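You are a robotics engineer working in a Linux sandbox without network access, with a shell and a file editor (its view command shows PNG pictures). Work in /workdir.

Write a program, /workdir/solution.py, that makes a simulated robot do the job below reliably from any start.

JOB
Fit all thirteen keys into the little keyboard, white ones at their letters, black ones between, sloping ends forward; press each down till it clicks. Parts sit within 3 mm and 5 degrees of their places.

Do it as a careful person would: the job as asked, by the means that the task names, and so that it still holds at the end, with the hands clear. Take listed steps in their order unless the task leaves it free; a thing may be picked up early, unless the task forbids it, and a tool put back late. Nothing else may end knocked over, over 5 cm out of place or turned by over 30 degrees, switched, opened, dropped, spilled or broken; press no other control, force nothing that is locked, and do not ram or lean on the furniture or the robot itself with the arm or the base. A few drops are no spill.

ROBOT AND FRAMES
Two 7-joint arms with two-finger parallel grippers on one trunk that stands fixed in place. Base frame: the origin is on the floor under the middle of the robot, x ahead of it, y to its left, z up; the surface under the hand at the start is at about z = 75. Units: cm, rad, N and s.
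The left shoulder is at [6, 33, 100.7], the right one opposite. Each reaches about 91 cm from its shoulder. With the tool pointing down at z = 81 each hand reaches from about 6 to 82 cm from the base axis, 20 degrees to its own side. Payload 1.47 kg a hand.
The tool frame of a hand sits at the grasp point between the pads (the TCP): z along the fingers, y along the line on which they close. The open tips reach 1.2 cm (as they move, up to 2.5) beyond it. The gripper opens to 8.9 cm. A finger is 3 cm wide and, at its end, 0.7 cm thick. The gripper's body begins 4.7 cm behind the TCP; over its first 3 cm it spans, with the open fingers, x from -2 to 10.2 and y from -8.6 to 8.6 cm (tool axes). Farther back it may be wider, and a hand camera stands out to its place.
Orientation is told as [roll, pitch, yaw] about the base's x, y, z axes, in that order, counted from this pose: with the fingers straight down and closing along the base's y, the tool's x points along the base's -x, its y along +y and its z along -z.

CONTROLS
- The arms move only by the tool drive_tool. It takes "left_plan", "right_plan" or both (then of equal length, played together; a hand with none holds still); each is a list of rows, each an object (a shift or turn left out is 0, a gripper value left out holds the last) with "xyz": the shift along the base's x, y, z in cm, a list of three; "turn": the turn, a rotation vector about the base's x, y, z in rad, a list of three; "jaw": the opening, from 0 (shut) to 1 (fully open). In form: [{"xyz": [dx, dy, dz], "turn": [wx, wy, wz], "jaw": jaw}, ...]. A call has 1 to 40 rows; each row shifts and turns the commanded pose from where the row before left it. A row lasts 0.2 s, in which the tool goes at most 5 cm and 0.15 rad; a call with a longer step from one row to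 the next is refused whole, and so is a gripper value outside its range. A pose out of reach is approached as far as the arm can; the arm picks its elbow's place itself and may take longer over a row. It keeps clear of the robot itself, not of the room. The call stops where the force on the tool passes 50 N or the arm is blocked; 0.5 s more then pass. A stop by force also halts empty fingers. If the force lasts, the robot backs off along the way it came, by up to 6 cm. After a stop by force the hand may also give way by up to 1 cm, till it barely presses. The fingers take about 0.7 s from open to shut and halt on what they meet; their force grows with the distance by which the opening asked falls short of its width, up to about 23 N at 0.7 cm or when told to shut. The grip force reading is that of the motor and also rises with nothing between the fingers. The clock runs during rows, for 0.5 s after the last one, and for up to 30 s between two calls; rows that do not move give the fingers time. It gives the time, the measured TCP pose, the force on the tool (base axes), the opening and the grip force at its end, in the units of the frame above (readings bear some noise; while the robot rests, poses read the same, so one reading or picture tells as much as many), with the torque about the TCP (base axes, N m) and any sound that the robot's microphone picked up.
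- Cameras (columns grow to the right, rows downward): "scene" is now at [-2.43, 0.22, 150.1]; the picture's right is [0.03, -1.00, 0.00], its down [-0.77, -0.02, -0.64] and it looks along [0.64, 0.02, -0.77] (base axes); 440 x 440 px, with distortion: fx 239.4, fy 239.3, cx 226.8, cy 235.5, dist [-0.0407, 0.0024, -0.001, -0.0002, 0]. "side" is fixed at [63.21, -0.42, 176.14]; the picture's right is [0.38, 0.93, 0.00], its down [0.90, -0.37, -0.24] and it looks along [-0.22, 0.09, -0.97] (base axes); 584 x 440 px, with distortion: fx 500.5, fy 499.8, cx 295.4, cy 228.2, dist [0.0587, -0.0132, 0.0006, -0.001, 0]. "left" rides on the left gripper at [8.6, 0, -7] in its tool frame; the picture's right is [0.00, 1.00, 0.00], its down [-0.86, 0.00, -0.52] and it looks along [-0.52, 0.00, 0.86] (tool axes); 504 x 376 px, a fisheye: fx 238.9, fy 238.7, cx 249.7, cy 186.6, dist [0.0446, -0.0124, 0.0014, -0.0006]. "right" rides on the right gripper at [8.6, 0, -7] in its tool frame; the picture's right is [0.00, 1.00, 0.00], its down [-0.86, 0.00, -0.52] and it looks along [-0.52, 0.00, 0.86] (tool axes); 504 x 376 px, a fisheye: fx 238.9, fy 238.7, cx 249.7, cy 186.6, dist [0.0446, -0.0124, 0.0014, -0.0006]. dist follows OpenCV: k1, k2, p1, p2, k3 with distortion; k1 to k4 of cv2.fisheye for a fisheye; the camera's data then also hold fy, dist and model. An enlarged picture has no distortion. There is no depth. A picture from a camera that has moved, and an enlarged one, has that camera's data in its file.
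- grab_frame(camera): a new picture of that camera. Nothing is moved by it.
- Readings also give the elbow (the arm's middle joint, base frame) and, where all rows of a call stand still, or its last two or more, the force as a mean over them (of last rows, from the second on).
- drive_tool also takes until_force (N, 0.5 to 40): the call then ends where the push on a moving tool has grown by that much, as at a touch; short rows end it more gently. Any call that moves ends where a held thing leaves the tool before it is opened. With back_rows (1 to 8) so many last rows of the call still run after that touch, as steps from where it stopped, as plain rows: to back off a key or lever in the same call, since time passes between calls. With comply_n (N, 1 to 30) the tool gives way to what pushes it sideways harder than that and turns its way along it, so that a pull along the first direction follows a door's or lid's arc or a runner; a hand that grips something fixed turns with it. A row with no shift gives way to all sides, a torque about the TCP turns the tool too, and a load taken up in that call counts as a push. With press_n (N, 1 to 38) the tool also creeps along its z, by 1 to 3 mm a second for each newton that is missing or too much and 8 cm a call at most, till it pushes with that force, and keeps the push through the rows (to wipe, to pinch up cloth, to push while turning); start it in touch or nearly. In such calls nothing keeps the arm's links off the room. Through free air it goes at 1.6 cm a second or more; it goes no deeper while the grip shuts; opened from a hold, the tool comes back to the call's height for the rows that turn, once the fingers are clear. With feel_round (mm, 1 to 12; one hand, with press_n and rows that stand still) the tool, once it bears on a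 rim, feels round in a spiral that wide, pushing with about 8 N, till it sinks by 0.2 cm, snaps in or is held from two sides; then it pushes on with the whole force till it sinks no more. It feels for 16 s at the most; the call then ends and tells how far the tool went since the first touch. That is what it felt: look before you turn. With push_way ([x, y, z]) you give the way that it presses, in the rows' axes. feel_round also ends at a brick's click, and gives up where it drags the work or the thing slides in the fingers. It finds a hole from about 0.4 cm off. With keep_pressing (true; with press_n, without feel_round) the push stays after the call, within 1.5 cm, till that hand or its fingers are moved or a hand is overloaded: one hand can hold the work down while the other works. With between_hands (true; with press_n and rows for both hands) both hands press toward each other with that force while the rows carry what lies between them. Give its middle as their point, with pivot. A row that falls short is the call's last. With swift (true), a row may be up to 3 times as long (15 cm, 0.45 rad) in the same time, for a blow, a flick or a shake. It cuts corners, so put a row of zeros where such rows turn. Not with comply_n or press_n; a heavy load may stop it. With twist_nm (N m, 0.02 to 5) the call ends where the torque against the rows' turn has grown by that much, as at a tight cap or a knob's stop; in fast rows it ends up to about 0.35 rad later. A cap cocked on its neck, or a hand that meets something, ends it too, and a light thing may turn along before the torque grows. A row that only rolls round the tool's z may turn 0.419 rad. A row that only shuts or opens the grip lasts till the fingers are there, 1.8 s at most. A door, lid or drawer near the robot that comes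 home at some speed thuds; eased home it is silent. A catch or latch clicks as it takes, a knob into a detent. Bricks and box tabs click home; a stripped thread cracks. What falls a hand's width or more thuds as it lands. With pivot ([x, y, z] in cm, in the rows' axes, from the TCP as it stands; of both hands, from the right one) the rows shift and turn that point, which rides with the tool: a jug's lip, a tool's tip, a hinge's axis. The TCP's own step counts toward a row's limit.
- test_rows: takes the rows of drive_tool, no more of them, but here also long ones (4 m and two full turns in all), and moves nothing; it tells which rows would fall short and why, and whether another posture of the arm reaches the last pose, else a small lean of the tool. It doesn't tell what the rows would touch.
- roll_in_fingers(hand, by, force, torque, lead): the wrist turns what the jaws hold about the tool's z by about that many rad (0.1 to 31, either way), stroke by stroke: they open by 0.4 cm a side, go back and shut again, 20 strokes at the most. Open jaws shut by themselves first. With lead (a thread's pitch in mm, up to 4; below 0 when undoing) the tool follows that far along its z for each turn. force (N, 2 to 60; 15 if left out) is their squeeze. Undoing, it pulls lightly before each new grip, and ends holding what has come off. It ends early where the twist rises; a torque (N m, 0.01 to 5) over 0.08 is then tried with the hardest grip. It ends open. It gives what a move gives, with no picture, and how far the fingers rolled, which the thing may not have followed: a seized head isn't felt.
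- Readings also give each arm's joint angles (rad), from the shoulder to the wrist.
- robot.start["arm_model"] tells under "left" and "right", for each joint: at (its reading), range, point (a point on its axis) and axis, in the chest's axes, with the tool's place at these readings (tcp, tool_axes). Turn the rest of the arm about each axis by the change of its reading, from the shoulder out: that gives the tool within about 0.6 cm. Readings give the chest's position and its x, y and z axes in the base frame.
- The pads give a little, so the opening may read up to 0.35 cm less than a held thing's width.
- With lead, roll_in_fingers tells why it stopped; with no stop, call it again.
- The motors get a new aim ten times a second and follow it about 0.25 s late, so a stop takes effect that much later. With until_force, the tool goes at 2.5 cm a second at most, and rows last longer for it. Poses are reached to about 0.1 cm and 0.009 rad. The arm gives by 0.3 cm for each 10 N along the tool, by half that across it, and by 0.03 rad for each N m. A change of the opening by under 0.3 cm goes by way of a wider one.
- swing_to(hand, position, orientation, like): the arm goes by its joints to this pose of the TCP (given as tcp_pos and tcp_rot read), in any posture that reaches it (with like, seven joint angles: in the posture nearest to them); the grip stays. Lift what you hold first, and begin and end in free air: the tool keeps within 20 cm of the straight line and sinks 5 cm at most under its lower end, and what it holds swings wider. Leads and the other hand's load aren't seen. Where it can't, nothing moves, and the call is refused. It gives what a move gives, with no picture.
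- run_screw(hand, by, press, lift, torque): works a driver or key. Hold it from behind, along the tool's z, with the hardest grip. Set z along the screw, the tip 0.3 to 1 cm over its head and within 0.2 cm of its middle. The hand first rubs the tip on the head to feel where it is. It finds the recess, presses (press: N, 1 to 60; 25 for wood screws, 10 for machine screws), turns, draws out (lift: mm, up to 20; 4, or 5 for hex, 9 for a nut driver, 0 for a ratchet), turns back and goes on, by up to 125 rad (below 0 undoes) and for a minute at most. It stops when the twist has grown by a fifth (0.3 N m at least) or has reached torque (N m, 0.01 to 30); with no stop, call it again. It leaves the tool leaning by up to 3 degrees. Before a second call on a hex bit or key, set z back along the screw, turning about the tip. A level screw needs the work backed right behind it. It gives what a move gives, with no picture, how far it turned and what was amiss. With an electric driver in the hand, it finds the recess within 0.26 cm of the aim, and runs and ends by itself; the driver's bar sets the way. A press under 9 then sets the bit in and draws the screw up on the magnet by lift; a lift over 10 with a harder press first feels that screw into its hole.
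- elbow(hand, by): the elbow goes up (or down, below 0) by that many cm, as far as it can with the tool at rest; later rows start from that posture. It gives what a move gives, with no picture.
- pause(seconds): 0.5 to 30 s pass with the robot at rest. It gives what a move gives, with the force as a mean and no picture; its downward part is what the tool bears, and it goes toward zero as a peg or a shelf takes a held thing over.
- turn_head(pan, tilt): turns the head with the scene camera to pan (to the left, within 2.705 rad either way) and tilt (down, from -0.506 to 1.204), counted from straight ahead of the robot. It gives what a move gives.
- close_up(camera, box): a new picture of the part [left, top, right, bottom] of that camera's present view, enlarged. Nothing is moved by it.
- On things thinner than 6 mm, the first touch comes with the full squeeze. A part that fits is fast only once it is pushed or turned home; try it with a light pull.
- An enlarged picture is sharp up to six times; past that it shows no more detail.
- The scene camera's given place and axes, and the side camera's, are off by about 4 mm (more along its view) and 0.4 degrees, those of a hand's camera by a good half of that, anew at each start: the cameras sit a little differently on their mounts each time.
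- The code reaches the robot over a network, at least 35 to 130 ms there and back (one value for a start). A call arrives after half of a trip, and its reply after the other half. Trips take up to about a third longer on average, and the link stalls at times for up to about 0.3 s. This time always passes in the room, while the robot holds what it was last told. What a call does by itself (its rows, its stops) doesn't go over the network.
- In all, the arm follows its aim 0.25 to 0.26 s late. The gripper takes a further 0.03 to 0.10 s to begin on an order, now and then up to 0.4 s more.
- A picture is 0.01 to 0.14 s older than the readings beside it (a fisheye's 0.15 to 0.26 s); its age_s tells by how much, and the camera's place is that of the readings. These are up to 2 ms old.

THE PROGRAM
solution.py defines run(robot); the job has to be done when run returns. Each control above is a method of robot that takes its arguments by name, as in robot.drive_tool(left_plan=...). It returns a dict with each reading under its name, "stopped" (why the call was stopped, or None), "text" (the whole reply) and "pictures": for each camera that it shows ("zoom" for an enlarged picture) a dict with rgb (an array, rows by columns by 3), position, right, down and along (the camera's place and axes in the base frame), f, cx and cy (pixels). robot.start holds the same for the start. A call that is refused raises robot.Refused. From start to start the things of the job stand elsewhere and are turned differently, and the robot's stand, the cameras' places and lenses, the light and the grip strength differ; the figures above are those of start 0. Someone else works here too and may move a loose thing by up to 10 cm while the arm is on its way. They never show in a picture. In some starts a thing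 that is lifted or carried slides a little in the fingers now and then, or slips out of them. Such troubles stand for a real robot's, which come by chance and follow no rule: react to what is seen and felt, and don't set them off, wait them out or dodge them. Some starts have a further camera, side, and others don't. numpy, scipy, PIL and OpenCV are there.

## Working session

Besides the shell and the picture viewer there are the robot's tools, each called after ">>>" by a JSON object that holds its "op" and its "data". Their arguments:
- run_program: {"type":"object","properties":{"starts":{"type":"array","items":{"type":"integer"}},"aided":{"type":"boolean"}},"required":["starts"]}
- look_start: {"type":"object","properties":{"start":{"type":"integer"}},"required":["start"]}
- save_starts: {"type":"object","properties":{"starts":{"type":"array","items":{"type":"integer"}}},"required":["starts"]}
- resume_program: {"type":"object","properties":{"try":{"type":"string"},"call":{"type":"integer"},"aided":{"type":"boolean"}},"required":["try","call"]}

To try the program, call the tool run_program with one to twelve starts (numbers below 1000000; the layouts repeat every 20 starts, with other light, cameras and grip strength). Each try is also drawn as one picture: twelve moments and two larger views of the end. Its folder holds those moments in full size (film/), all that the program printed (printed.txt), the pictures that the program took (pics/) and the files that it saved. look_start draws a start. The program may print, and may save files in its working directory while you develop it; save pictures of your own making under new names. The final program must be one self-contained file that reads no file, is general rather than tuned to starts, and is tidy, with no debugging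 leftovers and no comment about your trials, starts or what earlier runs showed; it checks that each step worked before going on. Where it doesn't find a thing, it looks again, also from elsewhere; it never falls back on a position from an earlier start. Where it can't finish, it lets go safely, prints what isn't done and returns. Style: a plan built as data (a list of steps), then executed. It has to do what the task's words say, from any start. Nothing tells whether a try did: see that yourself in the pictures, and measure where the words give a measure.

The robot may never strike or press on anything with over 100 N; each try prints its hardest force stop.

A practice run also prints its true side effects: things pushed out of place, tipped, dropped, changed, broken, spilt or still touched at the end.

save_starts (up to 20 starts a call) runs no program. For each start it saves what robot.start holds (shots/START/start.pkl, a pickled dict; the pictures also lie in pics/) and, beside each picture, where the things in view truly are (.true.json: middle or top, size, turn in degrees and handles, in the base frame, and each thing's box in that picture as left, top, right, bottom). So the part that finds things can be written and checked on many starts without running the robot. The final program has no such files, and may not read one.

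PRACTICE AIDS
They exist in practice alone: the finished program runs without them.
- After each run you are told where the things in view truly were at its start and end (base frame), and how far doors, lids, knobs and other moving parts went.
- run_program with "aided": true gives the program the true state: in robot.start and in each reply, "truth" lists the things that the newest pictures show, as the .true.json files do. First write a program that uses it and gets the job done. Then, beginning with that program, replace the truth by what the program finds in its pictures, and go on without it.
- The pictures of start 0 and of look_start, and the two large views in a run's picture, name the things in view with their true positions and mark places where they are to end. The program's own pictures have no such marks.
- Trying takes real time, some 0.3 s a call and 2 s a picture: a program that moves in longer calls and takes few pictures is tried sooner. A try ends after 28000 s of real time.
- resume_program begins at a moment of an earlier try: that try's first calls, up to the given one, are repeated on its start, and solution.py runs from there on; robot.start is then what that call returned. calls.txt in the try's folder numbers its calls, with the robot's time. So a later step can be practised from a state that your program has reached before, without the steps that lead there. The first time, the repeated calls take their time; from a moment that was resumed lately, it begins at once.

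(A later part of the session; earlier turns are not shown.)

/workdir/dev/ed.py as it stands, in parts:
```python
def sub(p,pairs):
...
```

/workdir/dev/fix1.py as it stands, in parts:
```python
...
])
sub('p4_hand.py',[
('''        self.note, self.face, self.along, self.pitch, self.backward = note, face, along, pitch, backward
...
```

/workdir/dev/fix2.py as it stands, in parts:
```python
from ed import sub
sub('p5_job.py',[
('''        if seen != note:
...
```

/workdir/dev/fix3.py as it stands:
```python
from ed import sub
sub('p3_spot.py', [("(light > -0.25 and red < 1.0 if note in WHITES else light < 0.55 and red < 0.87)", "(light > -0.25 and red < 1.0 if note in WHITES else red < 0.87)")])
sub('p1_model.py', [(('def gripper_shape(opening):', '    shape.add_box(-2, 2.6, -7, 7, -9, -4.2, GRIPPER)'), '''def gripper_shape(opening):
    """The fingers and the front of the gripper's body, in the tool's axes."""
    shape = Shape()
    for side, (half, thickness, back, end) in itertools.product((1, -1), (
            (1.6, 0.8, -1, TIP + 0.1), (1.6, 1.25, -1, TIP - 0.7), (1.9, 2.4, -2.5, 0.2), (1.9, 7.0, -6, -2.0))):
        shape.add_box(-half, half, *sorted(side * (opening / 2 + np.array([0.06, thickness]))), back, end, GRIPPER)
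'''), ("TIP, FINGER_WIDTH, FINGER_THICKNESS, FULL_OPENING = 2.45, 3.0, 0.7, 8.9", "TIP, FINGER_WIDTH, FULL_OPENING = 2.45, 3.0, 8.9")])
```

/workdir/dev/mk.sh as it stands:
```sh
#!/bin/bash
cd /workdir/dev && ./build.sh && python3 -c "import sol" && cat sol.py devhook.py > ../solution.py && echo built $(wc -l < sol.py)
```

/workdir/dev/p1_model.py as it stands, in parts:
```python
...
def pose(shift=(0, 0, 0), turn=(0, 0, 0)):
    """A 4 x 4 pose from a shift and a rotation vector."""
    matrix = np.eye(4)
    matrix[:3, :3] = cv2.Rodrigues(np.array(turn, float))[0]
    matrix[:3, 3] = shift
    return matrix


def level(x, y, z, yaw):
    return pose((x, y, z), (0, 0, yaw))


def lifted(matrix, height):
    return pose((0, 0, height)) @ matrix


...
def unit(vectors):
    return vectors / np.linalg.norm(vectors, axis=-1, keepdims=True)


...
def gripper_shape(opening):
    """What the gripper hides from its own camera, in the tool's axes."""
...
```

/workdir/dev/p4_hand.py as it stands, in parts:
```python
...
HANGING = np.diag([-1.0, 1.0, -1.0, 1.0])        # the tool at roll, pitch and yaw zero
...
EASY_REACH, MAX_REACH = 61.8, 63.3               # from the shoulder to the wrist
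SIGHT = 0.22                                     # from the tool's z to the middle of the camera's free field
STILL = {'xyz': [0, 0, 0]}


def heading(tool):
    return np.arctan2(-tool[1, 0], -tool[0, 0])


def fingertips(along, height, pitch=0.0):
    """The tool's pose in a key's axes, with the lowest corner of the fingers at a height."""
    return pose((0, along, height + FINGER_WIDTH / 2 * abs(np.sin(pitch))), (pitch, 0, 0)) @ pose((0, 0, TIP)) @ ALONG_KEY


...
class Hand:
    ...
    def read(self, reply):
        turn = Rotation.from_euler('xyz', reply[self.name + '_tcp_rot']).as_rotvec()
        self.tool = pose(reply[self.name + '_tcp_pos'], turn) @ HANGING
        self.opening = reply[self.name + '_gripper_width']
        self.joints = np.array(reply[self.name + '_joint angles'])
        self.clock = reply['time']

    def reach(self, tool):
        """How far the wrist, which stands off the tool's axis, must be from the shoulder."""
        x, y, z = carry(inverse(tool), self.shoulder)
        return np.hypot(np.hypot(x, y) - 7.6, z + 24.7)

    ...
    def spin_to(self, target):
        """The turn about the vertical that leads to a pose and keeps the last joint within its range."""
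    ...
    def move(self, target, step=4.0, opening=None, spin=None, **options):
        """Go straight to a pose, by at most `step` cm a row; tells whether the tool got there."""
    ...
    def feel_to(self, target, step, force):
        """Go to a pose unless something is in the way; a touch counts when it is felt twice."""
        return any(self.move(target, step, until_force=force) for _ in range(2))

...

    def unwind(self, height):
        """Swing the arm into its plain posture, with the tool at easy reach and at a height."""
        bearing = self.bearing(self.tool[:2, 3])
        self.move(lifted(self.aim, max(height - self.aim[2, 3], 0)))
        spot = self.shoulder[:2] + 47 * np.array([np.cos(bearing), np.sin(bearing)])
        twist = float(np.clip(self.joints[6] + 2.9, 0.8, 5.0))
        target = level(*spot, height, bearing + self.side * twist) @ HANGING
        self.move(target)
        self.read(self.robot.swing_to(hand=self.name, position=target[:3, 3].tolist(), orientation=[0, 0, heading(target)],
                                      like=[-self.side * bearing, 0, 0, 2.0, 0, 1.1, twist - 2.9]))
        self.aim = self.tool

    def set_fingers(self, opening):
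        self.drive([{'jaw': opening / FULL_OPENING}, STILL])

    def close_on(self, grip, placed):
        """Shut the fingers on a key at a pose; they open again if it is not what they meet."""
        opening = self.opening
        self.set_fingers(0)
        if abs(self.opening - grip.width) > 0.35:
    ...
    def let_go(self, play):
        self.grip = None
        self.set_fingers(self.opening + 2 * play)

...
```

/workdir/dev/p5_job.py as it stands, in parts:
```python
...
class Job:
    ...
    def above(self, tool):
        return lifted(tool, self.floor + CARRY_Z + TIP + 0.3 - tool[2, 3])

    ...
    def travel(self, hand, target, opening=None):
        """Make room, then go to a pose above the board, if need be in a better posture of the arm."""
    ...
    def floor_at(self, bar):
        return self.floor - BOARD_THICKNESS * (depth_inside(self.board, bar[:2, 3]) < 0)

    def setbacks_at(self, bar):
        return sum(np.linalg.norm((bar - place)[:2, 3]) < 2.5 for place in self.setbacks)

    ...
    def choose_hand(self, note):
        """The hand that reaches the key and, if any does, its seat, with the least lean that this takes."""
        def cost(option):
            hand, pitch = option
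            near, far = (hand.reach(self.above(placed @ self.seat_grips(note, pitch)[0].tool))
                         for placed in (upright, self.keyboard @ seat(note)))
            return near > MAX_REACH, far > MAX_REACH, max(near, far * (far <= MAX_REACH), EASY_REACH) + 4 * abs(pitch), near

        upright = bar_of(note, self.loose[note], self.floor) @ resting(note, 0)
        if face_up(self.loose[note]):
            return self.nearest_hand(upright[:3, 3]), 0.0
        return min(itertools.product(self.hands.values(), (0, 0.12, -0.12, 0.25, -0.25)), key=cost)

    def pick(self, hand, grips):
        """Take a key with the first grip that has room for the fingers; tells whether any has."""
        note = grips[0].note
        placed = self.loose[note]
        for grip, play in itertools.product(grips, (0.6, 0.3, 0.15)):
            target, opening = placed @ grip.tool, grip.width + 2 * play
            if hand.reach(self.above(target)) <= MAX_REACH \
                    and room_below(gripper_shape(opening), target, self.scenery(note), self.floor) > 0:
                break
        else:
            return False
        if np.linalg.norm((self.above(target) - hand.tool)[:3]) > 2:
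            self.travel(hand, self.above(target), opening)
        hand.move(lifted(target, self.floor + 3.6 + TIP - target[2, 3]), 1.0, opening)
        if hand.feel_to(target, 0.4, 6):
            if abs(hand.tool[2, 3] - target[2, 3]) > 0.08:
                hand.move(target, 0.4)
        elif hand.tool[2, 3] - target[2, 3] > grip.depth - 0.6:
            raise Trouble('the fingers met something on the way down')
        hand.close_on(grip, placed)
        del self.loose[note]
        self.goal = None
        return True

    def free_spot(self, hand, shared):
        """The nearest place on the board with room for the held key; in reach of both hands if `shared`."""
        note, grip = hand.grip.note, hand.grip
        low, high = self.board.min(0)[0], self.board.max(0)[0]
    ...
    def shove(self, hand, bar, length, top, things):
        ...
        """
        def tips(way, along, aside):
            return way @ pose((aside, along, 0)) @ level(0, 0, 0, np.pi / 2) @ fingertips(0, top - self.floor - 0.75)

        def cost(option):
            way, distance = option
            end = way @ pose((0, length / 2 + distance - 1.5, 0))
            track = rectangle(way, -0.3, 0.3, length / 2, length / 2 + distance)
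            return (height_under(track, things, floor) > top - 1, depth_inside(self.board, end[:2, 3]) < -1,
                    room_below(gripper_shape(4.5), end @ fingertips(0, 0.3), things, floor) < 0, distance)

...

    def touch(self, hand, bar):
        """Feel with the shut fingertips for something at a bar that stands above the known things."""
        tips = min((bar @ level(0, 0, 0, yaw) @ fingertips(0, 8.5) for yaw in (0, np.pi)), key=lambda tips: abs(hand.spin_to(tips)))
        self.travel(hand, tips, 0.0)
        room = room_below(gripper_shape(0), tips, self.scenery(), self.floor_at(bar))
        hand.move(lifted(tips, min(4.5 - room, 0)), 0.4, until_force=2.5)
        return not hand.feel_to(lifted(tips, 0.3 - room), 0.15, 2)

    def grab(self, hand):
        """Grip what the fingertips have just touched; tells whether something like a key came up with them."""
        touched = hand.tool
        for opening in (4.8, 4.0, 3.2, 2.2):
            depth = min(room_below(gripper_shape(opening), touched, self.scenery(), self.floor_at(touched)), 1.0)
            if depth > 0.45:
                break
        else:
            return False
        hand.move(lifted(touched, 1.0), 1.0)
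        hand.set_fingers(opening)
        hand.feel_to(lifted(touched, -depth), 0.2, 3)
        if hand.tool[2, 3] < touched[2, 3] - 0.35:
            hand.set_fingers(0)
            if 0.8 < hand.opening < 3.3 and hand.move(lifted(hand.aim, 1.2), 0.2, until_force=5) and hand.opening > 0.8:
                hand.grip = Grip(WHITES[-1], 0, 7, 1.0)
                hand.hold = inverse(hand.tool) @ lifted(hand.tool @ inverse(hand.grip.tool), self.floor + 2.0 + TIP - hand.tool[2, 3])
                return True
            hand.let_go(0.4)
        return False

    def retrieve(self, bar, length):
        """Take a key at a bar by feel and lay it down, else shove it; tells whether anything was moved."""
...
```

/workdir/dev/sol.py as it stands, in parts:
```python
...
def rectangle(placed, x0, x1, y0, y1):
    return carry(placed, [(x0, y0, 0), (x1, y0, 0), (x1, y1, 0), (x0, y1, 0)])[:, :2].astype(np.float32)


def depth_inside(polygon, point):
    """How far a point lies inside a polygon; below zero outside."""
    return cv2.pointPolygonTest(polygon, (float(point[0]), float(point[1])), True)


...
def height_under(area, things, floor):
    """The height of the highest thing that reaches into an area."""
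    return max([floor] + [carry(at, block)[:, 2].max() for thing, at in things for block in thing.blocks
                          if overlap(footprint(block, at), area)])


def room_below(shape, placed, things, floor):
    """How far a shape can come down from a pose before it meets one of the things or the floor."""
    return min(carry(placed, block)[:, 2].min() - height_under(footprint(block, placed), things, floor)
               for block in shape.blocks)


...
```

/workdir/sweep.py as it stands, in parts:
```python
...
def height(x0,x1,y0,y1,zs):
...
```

```bash
cd /workdir/dev; cat >> fix3.py <<'EOF'
sub('p4_hand.py', [(('    def unwind(self, height):', '    def set_fingers'), '''    def unwind(self, height):
        """Swing the arm into its plain posture, with the tool at easy reach and at a height."""
        def station(radius):
            spot = self.shoulder[:2] + radius * np.array([np.cos(bearing), np.sin(bearing)])
            return level(*spot, height, bearing + self.side * twist) @ HANGING

        bearing, twist = self.bearing(self.tool[:2, 3]), float(np.clip(self.joints[6] + 2.9, 0.8, 5.0))
        self.move(lifted(self.aim, max(height - self.aim[2, 3], 0)))
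        self.move(station(47))
        for radius, (lift, bend, wrist) in PLAIN_POSTURES.items():
            with contextlib.suppress(self.robot.Refused):
                self.read(self.robot.swing_to(hand=self.name, position=station(radius)[:3, 3].tolist(),
                                              orientation=[0, 0, heading(station(radius))],
                                              like=[-self.side * bearing, lift, 0, bend, 0, wrist, twist - 2.9]))
                self.aim = self.tool
                if np.abs(self.joints[[0, 2]]).max() < 2:
                    return

'''), ("STILL = {'xyz': [0, 0, 0]}\n", """STILL = {'xyz': [0, 0, 0]}
# The second, fourth and sixth joint with the tool hanging so many cm out from the shoulder.
PLAIN_POSTURES = {54: (0.26, 1.81, 1.07), 40: (-0.19, 2.34, 0.99), 58: (0.4, 1.61, 1.13), 36: (-0.33, 2.47, 1.0)}
""")])
sub('p5_job.py', [
("return sum(np.linalg.norm((bar - place)[:2, 3]) < 2.5 for place in self.setbacks)",
 "return sum(depth_inside(rectangle(place, -2.2, 2.2, -5, 5), bar[:2, 3]) > 0 for place in self.setbacks)"),
(('        def tips(way, along, aside):', '    def touch(self, hand, bar):'), '''        def cost(option):
            way, distance = ways[option[0]], option[1]
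            end = way @ pose((0, length / 2 + distance - 1.5, 0))
            track = rectangle(way, -0.3, 0.3, length / 2, length / 2 + distance)
            return (height_under(track, things, floor) > top - 1, depth_inside(self.board, end[:2, 3]) < -1,
                    room_below(gripper_shape(4.5), end @ fingertips(0, 0.3), things, floor) < 0, distance)

        def strokes(way, distance):
            """The tracks with room for the fingers: the merit of each, and the poses at which it begins and ends."""
            for aside in (0, 0.5, -0.5, 1, -1, 1.5, -1.5):
                path = [way @ pose((aside, along - length / 2, 0)) @ level(0, 0, 0, np.pi / 2) @ fingertips(0, top - self.floor)
                        for along in np.linspace(-2.4, distance, 6)]
                depth = min(1.9, *(room_below(fingers, tool, things, floor) - 0.2 for tool in path))
                if depth > 0.55 and all(hand.reach(self.above(tool)) <= MAX_REACH for tool in path):
                    yield depth - 0.3 * abs(aside), lifted(path[0], -depth), lifted(path[-1], -depth)

        floor, fingers, ways, tried = self.floor_at(bar), gripper_shape(0), (bar, bar @ level(0, 0, 0, np.pi)), set()
        for index, distance in sorted(itertools.product((0, 1), np.arange(3, 15, 1.5)), key=cost):
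            stroke = index not in tried and max(strokes(ways[index], distance), key=lambda stroke: stroke[0], default=None)
            if stroke:
                tried.add(index)
                if self.push(hand, *stroke[1:]):
                    break
        self.stale |= bool(tried)
        return bool(tried)

    def push(self, hand, begin, end):
        """Come down with the shut fingers and move them level; tells whether they got most of the way."""
        flip = min((level(0, 0, 0, yaw) for yaw in (0, np.pi)), key=lambda flip: abs(hand.spin_to(begin @ flip)))
        self.travel(hand, lifted(begin @ flip, 6.5), 0.0)
        if not hand.feel_to(begin @ flip, 0.4, 3):
            return False
        hand.feel_to(end @ flip, 0.4, 3.5)
        done, left = (np.linalg.norm((hand.tool - mark)[:2, 3]) for mark in (begin, end))
        hand.move(pose(0.5 * unit((begin - end)[:3, 3]) + (0, 0, 0.5)) @ hand.aim, 0.25, until_force=10)
        return done > 2 + left

'''),
("""            hand.let_go(0.4)
        return False
""", """            hand.let_go(0.4)
        hand.move(lifted(touched, 1.0), 1.0)
        return False
"""),
])
EOF
python3 fix3.py && ./mk.sh && sed -n 218,232p p1_model.py
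```

```text
built 1522


TIP, FINGER_WIDTH, FULL_OPENING = 2.45, 3.0, 8.9


def gripper_shape(opening):
    """The fingers and the front of the gripper's body, in the tool's axes."""
    shape = Shape()
    for side, (half, thickness, back, end) in itertools.product((1, -1), (
            (1.6, 0.8, -1, TIP + 0.1), (1.6, 1.25, -1, TIP - 0.7), (1.9, 2.4, -2.5, 0.2), (1.9, 7.0, -6, -2.0))):
        shape.add_box(-half, half, *sorted(side * (opening / 2 + np.array([0.06, thickness]))), back, end, GRIPPER)
    shape.add_box(-2, 2.6, -7, 7, -9, -4.2, GRIPPER)
    return shape
```

>>> {"op": "run_program", "data": {"starts": [100,101,102,103,104,105,106,107,108,109,110,111]}}

```text
start 100: the program ran to its end; ended at 954 s after 702 calls; force stops 0; side effects: none; picture: runs/015_start100/film.png
truly, at the start (base frame, cm): little keyboard middle [49.8, 3.0, 77.8], turned -90.0 degrees; long piano key middle [43.6, -24.0, 76.7], turned -86.0 degrees; long piano key middle [43.6, 24.5, 76.7], turned -93.0 degrees; long piano key middle [43.6, -13.0, 76.7], turned -88.0 degrees; long piano key middle [45.2, 35.7, 76.7], turned 96.0 degrees; long piano key middle [43.6, -29.5, 76.7], turned -92.0 degrees; long piano key middle [43.6, 19.0, 76.7], turned -92.0 degrees; long piano key middle [43.6, 30.0, 76.7], turned -89.0 degrees; long piano key middle [43.6, -18.5, 76.7], turned -93.0 degrees; short piano key middle [58.5, 30.0, 77.2], turned -85.0 degrees; short piano key middle [58.5, -14.5, 77.2], turned -94.0 degrees; short piano key middle [58.5, 20.5, 77.2], turned -96.0 degrees; short piano key middle [58.5, -19.5, 77.2], turned -87.0 degrees; short piano key middle [58.5, -24.5, 77.2], turned -92.0 degrees; work board middle [49.3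, 3.0, 75.4], turned -90.0 degrees
truly, at the end (base frame, cm): little keyboard middle [49.8, 3.0, 77.8], turned -90.0 degrees; long piano key middle [48.3, 11.2, 78.8], turned -90.0 degrees; long piano key middle [48.3, 8.9, 78.8], turned -90.0 degrees; long piano key middle [48.3, 6.5, 78.8], turned -90.0 degrees; long piano key middle [48.3, 4.2, 78.8], turned -90.0 degrees; long piano key middle [48.3, 1.8, 78.8], turned -90.0 degrees; long piano key middle [48.3, -0.5, 78.8], turned -90.0 degrees; long piano key middle [48.3, -2.9, 78.8], turned -90.0 degrees; long piano key middle [48.3, -5.2, 78.8], turned -90.0 degrees; short piano key middle [50.8, 10.3, 79.4], turned -90.0 degrees; short piano key middle [50.8, 3.3, 79.4], turned -90.0 degrees; short piano key middle [50.8, 7.5, 79.4], turned -90.0 degrees; short piano key middle [50.8, 0.6, 79.4], turned -90.0 degrees; short piano key middle [50.8, -2.0, 79.4], turned -90.0 degrees; top c key middle [66.5, 61.6, 81.0], turned to -0.0 degrees (shut 0.0, open 3.0); highest b key middle [65.7, 63.7, 81.0], turned to -0.0 degrees (shut 0.0, open 3.0)
truly, parts that move: top c key turns from 0 (shut) to 3 (open) degrees: -0 at the start, -0 to -0 on the way, -0 at the end; highest b key turns from 0 (shut) to 3 (open) degrees: -0 at the start, -0 to -0 on the way, -0 at the end
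fit_next: the fingers did not close on the key
fit_next: the keyboard is not where it was
fit_next: the key does not go onto its pegs
fit_next: the key does not go onto its pegs
fit_next: the key does not go onto its pegs
All thirteen keys are in and have clicked.
robot time 953.7 calls 698 pics 200 real 1681 cpu 77

start 101: the program ran to its end; ended at 594 s after 369 calls; force stops 0; side effects: none; picture: runs/015_start101/film.png
truly, at the start (base frame, cm): little keyboard middle [49.8, 3.0, 77.8], turned -90.0 degrees; long piano key middle [43.6, -24.0, 76.7], turned -86.0 degrees; long piano key middle [44.3, 26.3, 76.7], turned 90.0 degrees; long piano key middle [43.6, -13.0, 76.7], turned -88.0 degrees; long piano key middle [43.6, 35.5, 76.7], turned -87.0 degrees; long piano key middle [43.6, -29.5, 76.7], turned -92.0 degrees; long piano key middle [43.6, 19.0, 76.7], turned -92.0 degrees; long piano key middle [43.6, 30.0, 76.7], turned -89.0 degrees; long piano key middle [43.6, -18.5, 76.7], turned -93.0 degrees; short piano key middle [58.5, 30.0, 77.2], turned -85.0 degrees; short piano key middle [58.5, -14.5, 77.2], turned -94.0 degrees; short piano key middle [58.5, 20.5, 77.2], turned -96.0 degrees; short piano key middle [58.5, -19.5, 77.2], turned -87.0 degrees; short piano key middle [58.5, -24.5, 77.2], turned -92.0 degrees; work board middle [49.3, 3.0, 75.4], turned -90.0 degrees; headphone lead middle [76.5, 11.6, 76.0]
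truly, at the end (base frame, cm): little keyboard middle [49.8, 3.0, 77.8], turned -90.0 degrees; long piano key middle [48.3, 11.2, 78.8], turned -90.0 degrees; long piano key middle [48.3, 8.9, 78.8], turned -90.0 degrees; long piano key middle [48.3, 6.5, 78.8], turned -90.0 degrees; long piano key middle [48.3, 4.2, 78.8], turned -90.0 degrees; long piano key middle [48.3, 1.8, 78.8], turned -90.0 degrees; long piano key middle [48.3, -0.5, 78.8], turned -90.0 degrees; long piano key middle [48.3, -2.9, 78.8], turned -90.0 degrees; long piano key middle [48.3, -5.2, 78.8], turned -90.0 degrees; short piano key middle [50.8, 10.3, 79.4], turned -90.0 degrees; short piano key middle [50.8, 3.3, 79.4], turned -90.0 degrees; short piano key middle [50.8, 7.5, 79.4], turned -90.0 degrees; short piano key middle [50.8, 0.6, 79.4], turned -90.0 degrees; short piano key middle [50.8, -2.0, 79.4], turned -90.0 degrees; top c key middle [66.5, 61.6, 81.0], turned to -0.0 degrees (shut 0.0, open 3.0); highest b key middle [65.7, 63.7, 81.0], turned to -0.0 degrees (shut 0.0, open 3.0)
truly, parts that move: top c key turns from 0 (shut) to 3 (open) degrees: -0 at the start, -0 to -0 on the way, -0 at the end; highest b key turns from 0 (shut) to 3 (open) degrees: -0 at the start, -0 to -0 on the way, -0 at the end
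fit_next: the fingers did not close on the key
All thirteen keys are in and have clicked.
robot time 593.7 calls 369 pics 104 real 1054 cpu 80

start 102: the program ran to its end; ended at 480 s after 293 calls; force stops 0; side effects: none; picture: runs/015_start102/film.png
truly, at the start (base frame, cm): little keyboard middle [44.8, -7.0, 77.8], turned -90.0 degrees; long piano key middle [38.6, -34.0, 76.7], turned -86.0 degrees; long piano key middle [38.6, 14.5, 76.7], turned -93.0 degrees; long piano key middle [38.6, -23.0, 76.7], turned -88.0 degrees; long piano key middle [38.6, 25.5, 76.7], turned -87.0 degrees; long piano key middle [38.6, -39.5, 76.7], turned -92.0 degrees; long piano key middle [37.5, 9.8, 76.7], turned 86.0 degrees; long piano key middle [38.6, 20.0, 76.7], turned -89.0 degrees; long piano key middle [38.6, -28.5, 76.7], turned -93.0 degrees; short piano key middle [53.5, 20.0, 77.2], turned -85.0 degrees; short piano key middle [53.5, -24.5, 77.2], turned -94.0 degrees; short piano key middle [53.5, 10.5, 77.2], turned -96.0 degrees; short piano key middle [53.5, -29.5, 77.2], turned -87.0 degrees; short piano key middle [54.8, -34.0, 77.2], turned 83.0 degrees; work board middle [44.3, -7.0, 75.4], turned -90.0 degrees; headphone lead middle [71.5, 1.7, 76.0]
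truly, at the end (base frame, cm): little keyboard middle [44.8, -7.0, 77.8], turned -90.0 degrees; long piano key middle [43.3, 1.2, 78.8], turned -90.0 degrees; long piano key middle [43.3, -1.1, 78.8], turned -90.0 degrees; long piano key middle [43.3, -3.5, 78.8], turned -90.0 degrees; long piano key middle [43.3, -5.8, 78.8], turned -90.0 degrees; long piano key middle [43.3, -8.2, 78.8], turned -90.0 degrees; long piano key middle [43.3, -10.5, 78.8], turned -90.0 degrees; long piano key middle [43.3, -12.9, 78.8], turned -90.0 degrees; long piano key middle [43.3, -15.2, 78.8], turned -90.0 degrees; short piano key middle [45.8, 0.3, 79.4], turned -90.0 degrees; short piano key middle [45.8, -6.7, 79.4], turned -90.0 degrees; short piano key middle [45.8, -2.5, 79.4], turned -90.0 degrees; short piano key middle [45.8, -9.3, 79.4], turned -90.0 degrees; short piano key middle [45.8, -12.0, 79.4], turned -90.0 degrees; highest b key middle [60.7, 53.7, 81.0], turned to -0.0 degrees (shut 0.0, open 3.0); top c key middle [61.5, 51.6, 81.0], turned to -0.0 degrees (shut 0.0, open 3.0)
truly, parts that move: highest b key turns from 0 (shut) to 3 (open) degrees: -0 at the start, -0 to -0 on the way, -0 at the end; top c key turns from 0 (shut) to 3 (open) degrees: -0 at the start, -0 to -0 on the way, -0 at the end
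All thirteen keys are in and have clicked.
robot time 479.8 calls 293 pics 65 real 862 cpu 34

start 103: the program ran to its end; ended at 256 s after 126 calls; force stops 0; side effects: none; picture: runs/015_start103/film.png
truly, at the start (base frame, cm): little keyboard middle [54.8, -2.0, 77.8], turned -90.0 degrees; long piano key middle [48.6, -29.0, 76.7], turned -86.0 degrees; long piano key middle [48.6, 19.5, 76.7], turned -93.0 degrees; long piano key middle [48.6, -18.0, 76.7], turned -88.0 degrees; long piano key middle [51.8, 32.5, 76.7], turned -64.0 degrees; long piano key middle [48.6, -34.5, 76.7], turned -92.0 degrees; long piano key middle [48.6, 14.0, 76.7], turned -92.0 degrees; long piano key middle [48.6, 25.0, 76.7], turned -89.0 degrees; long piano key middle [48.6, -23.5, 76.7], turned -93.0 degrees; short piano key middle [63.5, 25.0, 77.2], turned -85.0 degrees; short piano key middle [63.5, -19.5, 77.2], turned -94.0 degrees; short piano key middle [63.5, 15.5, 77.2], turned -96.0 degrees; short piano key middle [63.5, -24.5, 77.2], turned -87.0 degrees; short piano key middle [63.5, -29.5, 77.2], turned -92.0 degrees; work board middle [54.3, -2.0, 75.4], turned -90.0 degrees
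truly, at the end (base frame, cm): little keyboard middle [54.8, -2.0, 77.8], turned -90.0 degrees; long piano key middle [48.6, -29.0, 76.7], turned -86.0 degrees; long piano key middle [48.6, 19.5, 76.7], turned -93.0 degrees; long piano key middle [48.6, -18.0, 76.7], turned -88.0 degrees; long piano key middle [51.8, 32.5, 76.7], turned -64.0 degrees; long piano key middle [48.6, -34.5, 76.7], turned -92.0 degrees; long piano key middle [47.3, 11.3, 76.7], turned -92.0 degrees; long piano key middle [48.6, 25.0, 76.7], turned -89.0 degrees; long piano key middle [48.6, -23.5, 76.7], turned -93.0 degrees; short piano key middle [63.5, 25.0, 77.2], turned -85.0 degrees; short piano key middle [63.5, -19.5, 77.2], turned -94.0 degrees; short piano key middle [63.5, 15.5, 77.2], turned -96.0 degrees; short piano key middle [63.5, -24.5, 77.2], turned -87.0 degrees; short piano key middle [63.5, -29.5, 77.2], turned -92.0 degrees; highest b key middle [70.7, 58.7, 81.0], turned to -0.0 degrees (shut 0.0, open 3.0); top c key middle [71.5, 56.6, 81.0], turned to -0.0 degrees (shut 0.0, open 3.0)
truly, parts that move: highest b key turns from 0 (shut) to 3 (open) degrees: -0 at the start, -0 to -0 on the way, -0 at the end; top c key turns from 0 (shut) to 3 (open) degrees: -0 at the start, -0 to -0 on the way, -0 at the end
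fit_next: the fingers met something on the way down
fit_next: there is no free place on the board
fit_next: there is no free place on the board
fit_next: there is no free place on the board
fit_next: there is no free place on the board
fit_next: there is no free place on the board
fit_next: there is no free place on the board
fit_next: there is no free place on the board
Not fitted: C, C#, D, D#, E, F, F#, G, G#, A, A#, B, high C
robot time 256.1 calls 126 pics 80 real 570 cpu 103

start 104: the program ran to its end; ended at 613 s after 361 calls; force stops 0; side effects: none; picture: runs/015_start104/film.png
truly, at the start (base frame, cm): little keyboard middle [54.8, -7.0, 77.8], turned -90.0 degrees; long piano key middle [48.6, -34.0, 76.7], turned -86.0 degrees; long piano key middle [48.6, 14.5, 76.7], turned -93.0 degrees; long piano key middle [48.6, -23.0, 76.7], turned -88.0 degrees; long piano key middle [51.8, 27.5, 76.7], turned 55.0 degrees; long piano key middle [48.6, -39.5, 76.7], turned -92.0 degrees; long piano key middle [48.6, 9.0, 76.7], turned -92.0 degrees; long piano key middle [48.6, 20.0, 76.7], turned -89.0 degrees; long piano key middle [48.6, -28.5, 76.7], turned -93.0 degrees; short piano key middle [63.5, 20.0, 77.2], turned -85.0 degrees; short piano key middle [63.5, -24.5, 77.2], turned -94.0 degrees; short piano key middle [63.5, 10.5, 77.2], turned -96.0 degrees; short piano key middle [63.5, -29.5, 77.2], turned -87.0 degrees; short piano key middle [63.5, -34.5, 77.2], turned -92.0 degrees; work board middle [54.3, -7.0, 75.4], turned -90.0 degrees
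truly, at the end (base frame, cm): little keyboard middle [54.8, -7.0, 77.8], turned -90.0 degrees; long piano key middle [53.3, 1.2, 78.8], turned -90.0 degrees; long piano key middle [53.3, -1.1, 78.8], turned -90.0 degrees; long piano key middle [53.3, -3.5, 78.8], turned -90.0 degrees; long piano key middle [53.3, -5.8, 78.8], turned -90.0 degrees; long piano key middle [53.3, -8.2, 78.8], turned -90.0 degrees; long piano key middle [53.3, -10.5, 78.8], turned -90.0 degrees; long piano key middle [53.3, -12.9, 78.8], turned -90.0 degrees; long piano key middle [53.3, -15.2, 78.8], turned -90.0 degrees; short piano key middle [55.8, 0.3, 79.4], turned -90.0 degrees; short piano key middle [55.8, -6.7, 79.4], turned -90.0 degrees; short piano key middle [55.8, -2.5, 79.4], turned -90.0 degrees; short piano key middle [55.8, -9.4, 79.4], turned -90.0 degrees; short piano key middle [55.8, -12.0, 79.4], turned -90.0 degrees; highest b key middle [70.7, 53.7, 81.0], turned to -0.0 degrees (shut 0.0, open 3.0); top c key middle [71.5, 51.6, 81.0], turned to -0.0 degrees (shut 0.0, open 3.0)
truly, parts that move: highest b key turns from 0 (shut) to 3 (open) degrees: -0 at the start, -0 to -0 on the way, -0 at the end; top c key turns from 0 (shut) to 3 (open) degrees: -0 at the start, -0 to -0 on the way, -0 at the end
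fit_next: the key slipped out of the fingers
fit_next: the key slipped out of the fingers
All thirteen keys are in and have clicked.
robot time 612.6 calls 361 pics 93 real 1018 cpu 48

start 105: the program ran to its end; ended at 565 s after 304 calls; force stops 0; side effects: none; picture: runs/015_start105/film.png
truly, at the start (base frame, cm): little keyboard middle [60.9, 3.5, 77.8], turned 175.0 degrees; long piano key middle [53.6, -24.0, 76.7], turned -86.0 degrees; long piano key middle [53.6, 24.5, 76.7], turned -93.0 degrees; long piano key middle [53.6, -13.0, 76.7], turned -88.0 degrees; long piano key middle [53.6, 35.5, 76.7], turned -87.0 degrees; long piano key middle [53.6, -29.5, 76.7], turned -92.0 degrees; long piano key middle [53.6, 19.0, 76.7], turned -92.0 degrees; long piano key middle [53.6, 30.0, 76.7], turned -89.0 degrees; long piano key middle [53.6, -18.5, 76.7], turned -93.0 degrees; short piano key middle [68.5, 30.0, 77.2], turned -85.0 degrees; short piano key middle [68.5, -14.5, 77.2], turned -94.0 degrees; short piano key middle [68.5, 20.5, 77.2], turned -96.0 degrees; short piano key middle [68.5, -19.5, 77.2], turned -87.0 degrees; short piano key middle [68.5, -24.5, 77.2], turned -92.0 degrees; work board middle [59.3, 3.0, 75.4], turned -90.0 degrees
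truly, at the end (base frame, cm): little keyboard middle [60.9, 3.5, 77.8], turned 175.0 degrees; long piano key middle [69.2, 4.3, 78.8], turned 176.0 degrees; long piano key middle [66.9, 4.5, 78.8], turned 175.0 degrees; long piano key middle [64.5, 4.7, 78.8], turned 175.0 degrees; long piano key middle [62.2, 4.9, 78.8], turned 175.0 degrees; long piano key middle [59.9, 5.1, 78.8], turned 175.0 degrees; long piano key middle [57.5, 5.3, 78.8], turned 175.0 degrees; long piano key middle [55.2, 5.4, 78.8], turned 175.0 degrees; long piano key middle [52.8, 5.6, 78.8], turned 175.0 degrees; short piano key middle [55.8, 2.9, 79.4], turned 175.0 degrees; short piano key middle [61.2, 2.5, 79.4], turned 176.0 degrees; short piano key middle [58.5, 2.7, 79.4], turned 176.0 degrees; short piano key middle [65.3, 2.2, 79.4], turned 176.0 degrees; short piano key middle [68.1, 2.0, 79.4], turned 176.0 degrees
truly, parts that move: top c key turns from 0 (shut) to 3 (open) degrees: -0 at the start, -0 to -0 on the way, -0 at the end
All thirteen keys are in and have clicked.
robot time 565.2 calls 304 pics 67 real 979 cpu 38

start 106: the program ran to its end; ended at 554 s after 327 calls; force stops 0; side effects: none; picture: runs/015_start106/film.png
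truly, at the start (base frame, cm): little keyboard middle [54.8, -2.0, 77.8], turned -90.0 degrees; long piano key middle [48.6, -29.0, 76.7], turned -86.0 degrees; long piano key middle [48.6, 19.5, 76.7], turned -93.0 degrees; long piano key middle [48.6, -18.0, 76.7], turned -88.0 degrees; long piano key middle [48.6, 30.5, 76.7], turned -87.0 degrees; long piano key middle [48.6, -34.5, 76.7], turned -92.0 degrees; long piano key middle [48.6, 14.0, 76.7], turned -92.0 degrees; long piano key middle [48.6, 25.0, 76.7], turned -89.0 degrees; long piano key middle [48.6, -23.5, 76.7], turned -93.0 degrees; short piano key middle [63.5, 25.0, 77.2], turned -85.0 degrees; short piano key middle [63.5, -19.5, 77.2], turned -94.0 degrees; short piano key middle [63.5, 15.5, 77.2], turned -96.0 degrees; short piano key middle [63.5, -24.5, 77.2], turned -87.0 degrees; short piano key middle [63.5, -29.5, 77.2], turned -92.0 degrees; work board middle [54.3, -2.0, 75.4], turned -90.0 degrees
truly, at the end (base frame, cm): little keyboard middle [54.8, -2.0, 77.8], turned -90.0 degrees; long piano key middle [53.3, 6.2, 78.8], turned -90.0 degrees; long piano key middle [53.3, 3.9, 78.8], turned -90.0 degrees; long piano key middle [53.3, 1.5, 78.8], turned -90.0 degrees; long piano key middle [53.3, -0.8, 78.8], turned -90.0 degrees; long piano key middle [53.3, -3.2, 78.8], turned -90.0 degrees; long piano key middle [53.3, -5.5, 78.8], turned -90.0 degrees; long piano key middle [53.3, -7.9, 78.8], turned -90.0 degrees; long piano key middle [53.3, -10.2, 78.8], turned -90.0 degrees; short piano key middle [55.8, 5.3, 79.4], turned -90.0 degrees; short piano key middle [55.8, -1.7, 79.4], turned -90.0 degrees; short piano key middle [55.8, 2.5, 79.4], turned -90.0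 degrees; short piano key middle [55.8, -4.4, 79.4], turned -90.0 degrees; short piano key middle [55.8, -7.0, 79.4], turned -90.0 degrees; highest b key middle [70.7, 58.7, 81.0], turned to -0.0 degrees (shut 0.0, open 3.0); top c key middle [71.5, 56.6, 81.0], turned to -0.0 degrees (shut 0.0, open 3.0)
truly, parts that move: highest b key turns from 0 (shut) to 3 (open) degrees: -0 at the start, -0 to -0 on the way, -0 at the end; top c key turns from 0 (shut) to 3 (open) degrees: -0 at the start, -0 to -0 on the way, -0 at the end
fit_next: the fingers met something on the way down
All thirteen keys are in and have clicked.
robot time 553.9 calls 327 pics 89 real 980 cpu 65

start 107: the program ran to its end; ended at 535 s after 335 calls; force stops 0; side effects: none; picture: runs/015_start107/film.png
truly, at the start (base frame, cm): little keyboard middle [49.8, 3.0, 77.8], turned -90.0 degrees; long piano key middle [43.6, -24.0, 76.7], turned -86.0 degrees; long piano key middle [43.6, 24.5, 76.7], turned -93.0 degrees; long piano key middle [43.6, -13.0, 76.7], turned -88.0 degrees; long piano key middle [43.6, 35.5, 76.7], turned -87.0 degrees; long piano key middle [43.6, -29.5, 76.7], turned -92.0 degrees; long piano key middle [43.6, 19.0, 76.7], turned -92.0 degrees; long piano key middle [43.6, 30.0, 76.7], turned -89.0 degrees; long piano key middle [43.6, -18.5, 76.7], turned -93.0 degrees; short piano key middle [58.5, 30.0, 77.2], turned -85.0 degrees; short piano key middle [58.5, -14.5, 77.2], turned -94.0 degrees; short piano key middle [60.0, 21.9, 77.2], turned 143.0 degrees; short piano key middle [58.5, -19.5, 77.2], turned -87.0 degrees; short piano key middle [58.5, -24.5, 77.2], turned -92.0 degrees; work board middle [49.3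, 3.0, 75.4], turned -90.0 degrees; tumbler middle [76.0, -25.0, 79.6], turned -90.0 degrees
truly, at the end (base frame, cm): little keyboard middle [49.8, 3.0, 77.8], turned -90.0 degrees; long piano key middle [48.3, 11.2, 78.8], turned -90.0 degrees; long piano key middle [48.3, 8.9, 78.8], turned -90.0 degrees; long piano key middle [48.3, 6.5, 78.8], turned -90.0 degrees; long piano key middle [48.3, 4.2, 78.8], turned -90.0 degrees; long piano key middle [48.3, 1.8, 78.8], turned -90.0 degrees; long piano key middle [48.3, -0.5, 78.8], turned -90.0 degrees; long piano key middle [48.3, -2.9, 78.8], turned -90.0 degrees; long piano key middle [48.3, -5.2, 78.8], turned -90.0 degrees; short piano key middle [50.8, 10.3, 79.4], turned -90.0 degrees; short piano key middle [50.8, 3.3, 79.4], turned -90.0 degrees; short piano key middle [50.8, 7.5, 79.4], turned -90.0 degrees; short piano key middle [50.8, 0.6, 79.4], turned -90.0 degrees; short piano key middle [50.8, -2.1, 79.4], turned -90.0 degrees; top c key middle [66.5, 61.6, 81.0], turned to -0.0 degrees (shut 0.0, open 3.0); highest b key middle [65.7, 63.7, 81.0], turned to -0.0 degrees (shut 0.0, open 3.0)
truly, parts that move: top c key turns from 0 (shut) to 3 (open) degrees: -0 at the start, -0 to -0 on the way, -0 at the end; highest b key turns from 0 (shut) to 3 (open) degrees: -0 at the start, -0 to -0 on the way, -0 at the end
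fit_next: the key slipped out of the fingers
All thirteen keys are in and have clicked.
robot time 534.6 calls 335 pics 83 real 947 cpu 49

start 108: the program ran to its end; ended at 492 s after 303 calls; force stops 0; side effects: none; picture: runs/015_start108/film.png
truly, at the start (base frame, cm): little keyboard middle [49.8, 3.0, 77.8], turned -90.0 degrees; long piano key middle [43.6, -24.0, 76.7], turned -86.0 degrees; long piano key middle [43.6, 24.5, 76.7], turned -93.0 degrees; long piano key middle [43.6, -13.0, 76.7], turned -88.0 degrees; long piano key middle [43.6, 35.5, 76.7], turned -87.0 degrees; long piano key middle [40.3, -29.8, 76.7], turned 98.0 degrees; long piano key middle [43.6, 19.0, 76.7], turned -92.0 degrees; long piano key middle [43.6, 30.0, 76.7], turned -89.0 degrees; long piano key middle [43.6, -18.5, 76.7], turned -93.0 degrees; short piano key middle [58.5, 30.0, 77.2], turned -85.0 degrees; short piano key middle [58.5, -14.5, 77.2], turned -94.0 degrees; short piano key middle [58.5, 20.5, 77.2], turned -96.0 degrees; short piano key middle [58.5, -19.5, 77.2], turned -87.0 degrees; short piano key middle [59.9, -26.4, 77.2], turned -143.0 degrees; work board middle [49.3, 3.0, 75.4], turned -90.0 degrees; tumbler middle [76.0, -25.0, 79.6], turned -90.0 degrees
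truly, at the end (base frame, cm): little keyboard middle [49.8, 3.0, 77.8], turned -90.0 degrees; long piano key middle [48.3, 11.2, 78.8], turned -90.0 degrees; long piano key middle [48.3, 8.9, 78.8], turned -90.0 degrees; long piano key middle [48.3, 6.5, 78.8], turned -90.0 degrees; long piano key middle [48.3, 4.2, 78.8], turned -90.0 degrees; long piano key middle [48.3, 1.8, 78.8], turned -90.0 degrees; long piano key middle [48.3, -0.5, 78.8], turned -90.0 degrees; long piano key middle [48.3, -2.9, 78.8], turned -90.0 degrees; long piano key middle [48.3, -5.2, 78.8], turned -90.0 degrees; short piano key middle [50.8, 10.3, 79.4], turned -90.0 degrees; short piano key middle [50.8, 3.3, 79.4], turned -90.0 degrees; short piano key middle [50.8, 7.5, 79.4], turned -90.0 degrees; short piano key middle [50.8, 0.6, 79.4], turned -90.0 degrees; short piano key middle [50.8, -2.1, 79.4], turned -90.0 degrees; top c key middle [66.5, 61.6, 81.0], turned to -0.0 degrees (shut 0.0, open 3.0); highest b key middle [65.7, 63.7, 81.0], turned to -0.0 degrees (shut 0.0, open 3.0)
truly, parts that move: top c key turns from 0 (shut) to 3 (open) degrees: -0 at the start, -0 to -0 on the way, -0 at the end; highest b key turns from 0 (shut) to 3 (open) degrees: -0 at the start, -0 to -0 on the way, -0 at the end
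All thirteen keys are in and have clicked.
robot time 491.6 calls 303 pics 64 real 876 cpu 36

start 109: the program ran to its end; ended at 474 s after 303 calls; force stops 0; side effects: none; picture: runs/015_start109/film.png
truly, at the start (base frame, cm): little keyboard middle [48.3, 3.4, 77.8], turned -86.0 degrees; long piano key middle [43.6, -24.0, 76.7], turned -86.0 degrees; long piano key middle [43.6, 24.5, 76.7], turned -93.0 degrees; long piano key middle [43.6, -13.0, 76.7], turned -88.0 degrees; long piano key middle [43.6, 35.5, 76.7], turned -87.0 degrees; long piano key middle [43.6, -29.5, 76.7], turned -92.0 degrees; long piano key middle [43.6, 19.0, 76.7], turned -92.0 degrees; long piano key middle [43.6, 30.0, 76.7], turned -89.0 degrees; long piano key middle [43.6, -18.5, 76.7], turned -93.0 degrees; short piano key middle [58.5, 30.0, 77.2], turned -85.0 degrees; short piano key middle [58.5, -14.5, 77.2], turned -94.0 degrees; short piano key middle [58.5, 20.5, 77.2], turned -96.0 degrees; short piano key middle [58.5, -19.5, 77.2], turned -87.0 degrees; short piano key middle [58.5, -24.5, 77.2], turned -92.0 degrees; work board middle [49.3, 3.0, 75.4], turned -90.0 degrees
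truly, at the end (base frame, cm): little keyboard middle [48.3, 3.4, 77.8], turned -86.0 degrees; long piano key middle [46.2, 11.5, 78.8], turned -86.0 degrees; long piano key middle [46.4, 9.1, 78.8], turned -86.0 degrees; long piano key middle [46.6, 6.8, 78.8], turned -86.0 degrees; long piano key middle [46.7, 4.5, 78.8], turned -86.0 degrees; long piano key middle [46.9, 2.1, 78.8], turned -86.0 degrees; long piano key middle [47.1, -0.2, 78.8], turned -86.0 degrees; long piano key middle [47.2, -2.6, 78.8], turned -86.0 degrees; long piano key middle [47.4, -4.9, 78.8], turned -86.0 degrees; short piano key middle [48.7, 10.7, 79.4], turned -86.0 degrees; short piano key middle [49.2, 3.8, 79.4], turned -86.0 degrees; short piano key middle [48.9, 7.9, 79.4], turned -86.0 degrees; short piano key middle [49.4, 1.1, 79.4], turned -86.0 degrees; short piano key middle [49.6, -1.6, 79.4], turned -86.0 degrees; top c key middle [66.5, 61.6, 81.0], turned to -0.0 degrees (shut 0.0, open 3.0); highest b key middle [65.7, 63.7, 81.0], turned to -0.0 degrees (shut 0.0, open 3.0)
truly, parts that move: top c key turns from 0 (shut) to 3 (open) degrees: -0 at the start, -0 to -0 on the way, -0 at the end; highest b key turns from 0 (shut) to 3 (open) degrees: -0 at the start, -0 to -0 on the way, -0 at the end
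All thirteen keys are in and have clicked.
robot time 473.6 calls 303 pics 74 real 884 cpu 52

start 110: the program ran to its end; ended at 686 s after 468 calls; force stops 0; side effects: none; picture: runs/015_start110/film.png
truly, at the start (base frame, cm): little keyboard middle [39.8, -2.0, 77.8], turned -90.0 degrees; long piano key middle [33.6, -29.0, 76.7], turned -86.0 degrees; long piano key middle [33.6, 19.5, 76.7], turned -93.0 degrees; long piano key middle [33.6, -18.0, 76.7], turned -88.0 degrees; long piano key middle [33.3, 32.0, 76.7], turned 74.0 degrees; long piano key middle [33.6, -34.5, 76.7], turned -92.0 degrees; long piano key middle [33.6, 14.0, 76.7], turned -92.0 degrees; long piano key middle [33.6, 25.0, 76.7], turned -89.0 degrees; long piano key middle [33.6, -23.5, 76.7], turned -93.0 degrees; short piano key middle [48.5, 25.0, 77.2], turned -85.0 degrees; short piano key middle [48.5, -19.5, 77.2], turned -94.0 degrees; short piano key middle [48.5, 15.5, 77.2], turned -96.0 degrees; short piano key middle [48.5, -24.5, 77.2], turned -87.0 degrees; short piano key middle [48.5, -29.5, 77.2], turned -92.0 degrees; work board middle [39.3, -2.0, 75.4], turned -90.0 degrees; tumbler middle [66.0, -30.0, 79.6], turned -90.0 degrees
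truly, at the end (base frame, cm): little keyboard middle [39.8, -2.0, 77.8], turned -90.0 degrees; long piano key middle [38.3, 6.2, 78.8], turned -90.0 degrees; long piano key middle [38.3, 3.9, 78.8], turned -90.0 degrees; long piano key middle [38.3, 1.5, 78.8], turned -90.0 degrees; long piano key middle [38.3, -0.8, 78.8], turned -90.0 degrees; long piano key middle [38.3, -3.2, 78.8], turned -90.0 degrees; long piano key middle [38.3, -5.5, 78.8], turned -90.0 degrees; long piano key middle [38.3, -7.9, 78.8], turned -90.0 degrees; long piano key middle [38.3, -10.2, 78.8], turned -90.0 degrees; short piano key middle [40.8, 5.3, 79.4], turned -90.0 degrees; short piano key middle [40.8, -1.7, 79.4], turned -90.0 degrees; short piano key middle [40.8, 2.5, 79.4], turned -90.0 degrees; short piano key middle [40.8, -4.4, 79.4], turned -90.0 degrees; short piano key middle [40.8, -7.1, 79.4], turned -90.0 degrees; top c key middle [56.5, 56.6, 81.0], turned to -0.0 degrees (shut 0.0, open 3.0); highest b key middle [55.7, 58.7, 81.0], turned to -0.0 degrees (shut 0.0, open 3.0)
truly, parts that move: top c key turns from 0 (shut) to 3 (open) degrees: -0 at the start, -0 to -0 on the way, -0 at the end; highest b key turns from 0 (shut) to 3 (open) degrees: -0 at the start, -0 to -0 on the way, -0 at the end
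fit_next: the key does not go onto its pegs
fit_next: the key slipped out of the fingers
All thirteen keys are in and have clicked.
robot time 685.9 calls 468 pics 114 real 1204 cpu 46

start 111: the program ran to its end; ended at 601 s after 332 calls; force stops 0; side effects: none; picture: runs/015_start111/film.png
truly, at the start (base frame, cm): little keyboard middle [41.9, 2.7, 77.8], turned 10.0 degrees; long piano key middle [33.6, -24.0, 76.7], turned -86.0 degrees; long piano key middle [30.5, 24.6, 76.7], turned 97.0 degrees; long piano key middle [33.6, -13.0, 76.7], turned -88.0 degrees; long piano key middle [33.6, 35.5, 76.7], turned -87.0 degrees; long piano key middle [33.6, -29.5, 76.7], turned -92.0 degrees; long piano key middle [33.6, 19.0, 76.7], turned -92.0 degrees; long piano key middle [33.6, 30.0, 76.7], turned -89.0 degrees; long piano key middle [33.6, -18.5, 76.7], turned -93.0 degrees; short piano key middle [48.5, 30.0, 77.2], turned -85.0 degrees; short piano key middle [48.5, -14.5, 77.2], turned -94.0 degrees; short piano key middle [48.5, 20.5, 77.2], turned -96.0 degrees; short piano key middle [48.5, -19.5, 77.2], turned -87.0 degrees; short piano key middle [48.5, -24.5, 77.2], turned -92.0 degrees; work board middle [39.3, 3.0, 75.4], turned -90.0 degrees; headphone lead middle [66.5, 11.6, 76.0]
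truly, at the end (base frame, cm): little keyboard middle [41.9, 2.7, 77.8], turned 10.0 degrees; long piano key middle [34.1, -0.3, 78.8], turned 10.0 degrees; long piano key middle [36.4, 0.2, 78.8], turned 10.0 degrees; long piano key middle [38.7, 0.6, 78.8], turned 10.0 degrees; long piano key middle [41.0, 1.0, 78.8], turned 10.0 degrees; long piano key middle [43.3, 1.4, 78.8], turned 10.0 degrees; long piano key middle [45.6, 1.9, 78.8], turned 10.0 degrees; long piano key middle [48.0, 2.3, 78.8], turned 10.0 degrees; long piano key middle [50.3, 2.7, 78.8], turned 10.0 degrees; short piano key middle [46.7, 4.5, 79.4], turned 11.0 degrees; short piano key middle [41.4, 3.6, 79.4], turned 10.0 degrees; short piano key middle [44.0, 4.1, 79.4], turned 10.0 degrees; short piano key middle [37.3, 2.8, 79.4], turned 10.0 degrees; short piano key middle [34.6, 2.3, 79.4], turned 10.0 degrees; top c key middle [56.5, 61.6, 81.0], turned to -0.0 degrees (shut 0.0, open 3.0); usb stick middle [62.5, 44.5, 75.4], turned -20.0 degrees
truly, parts that move: top c key turns from 0 (shut) to 3 (open) degrees: -0 at the start, -0 to -0 on the way, -0 at the end; highest b key turns from 0 (shut) to 3 (open) degrees: -0 at the start, -0 to -0 on the way, -0 at the end
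fit_next: the key is not where it was
All thirteen keys are in and have clicked.
robot time 601.3 calls 332 pics 86 real 1063 cpu 50
```

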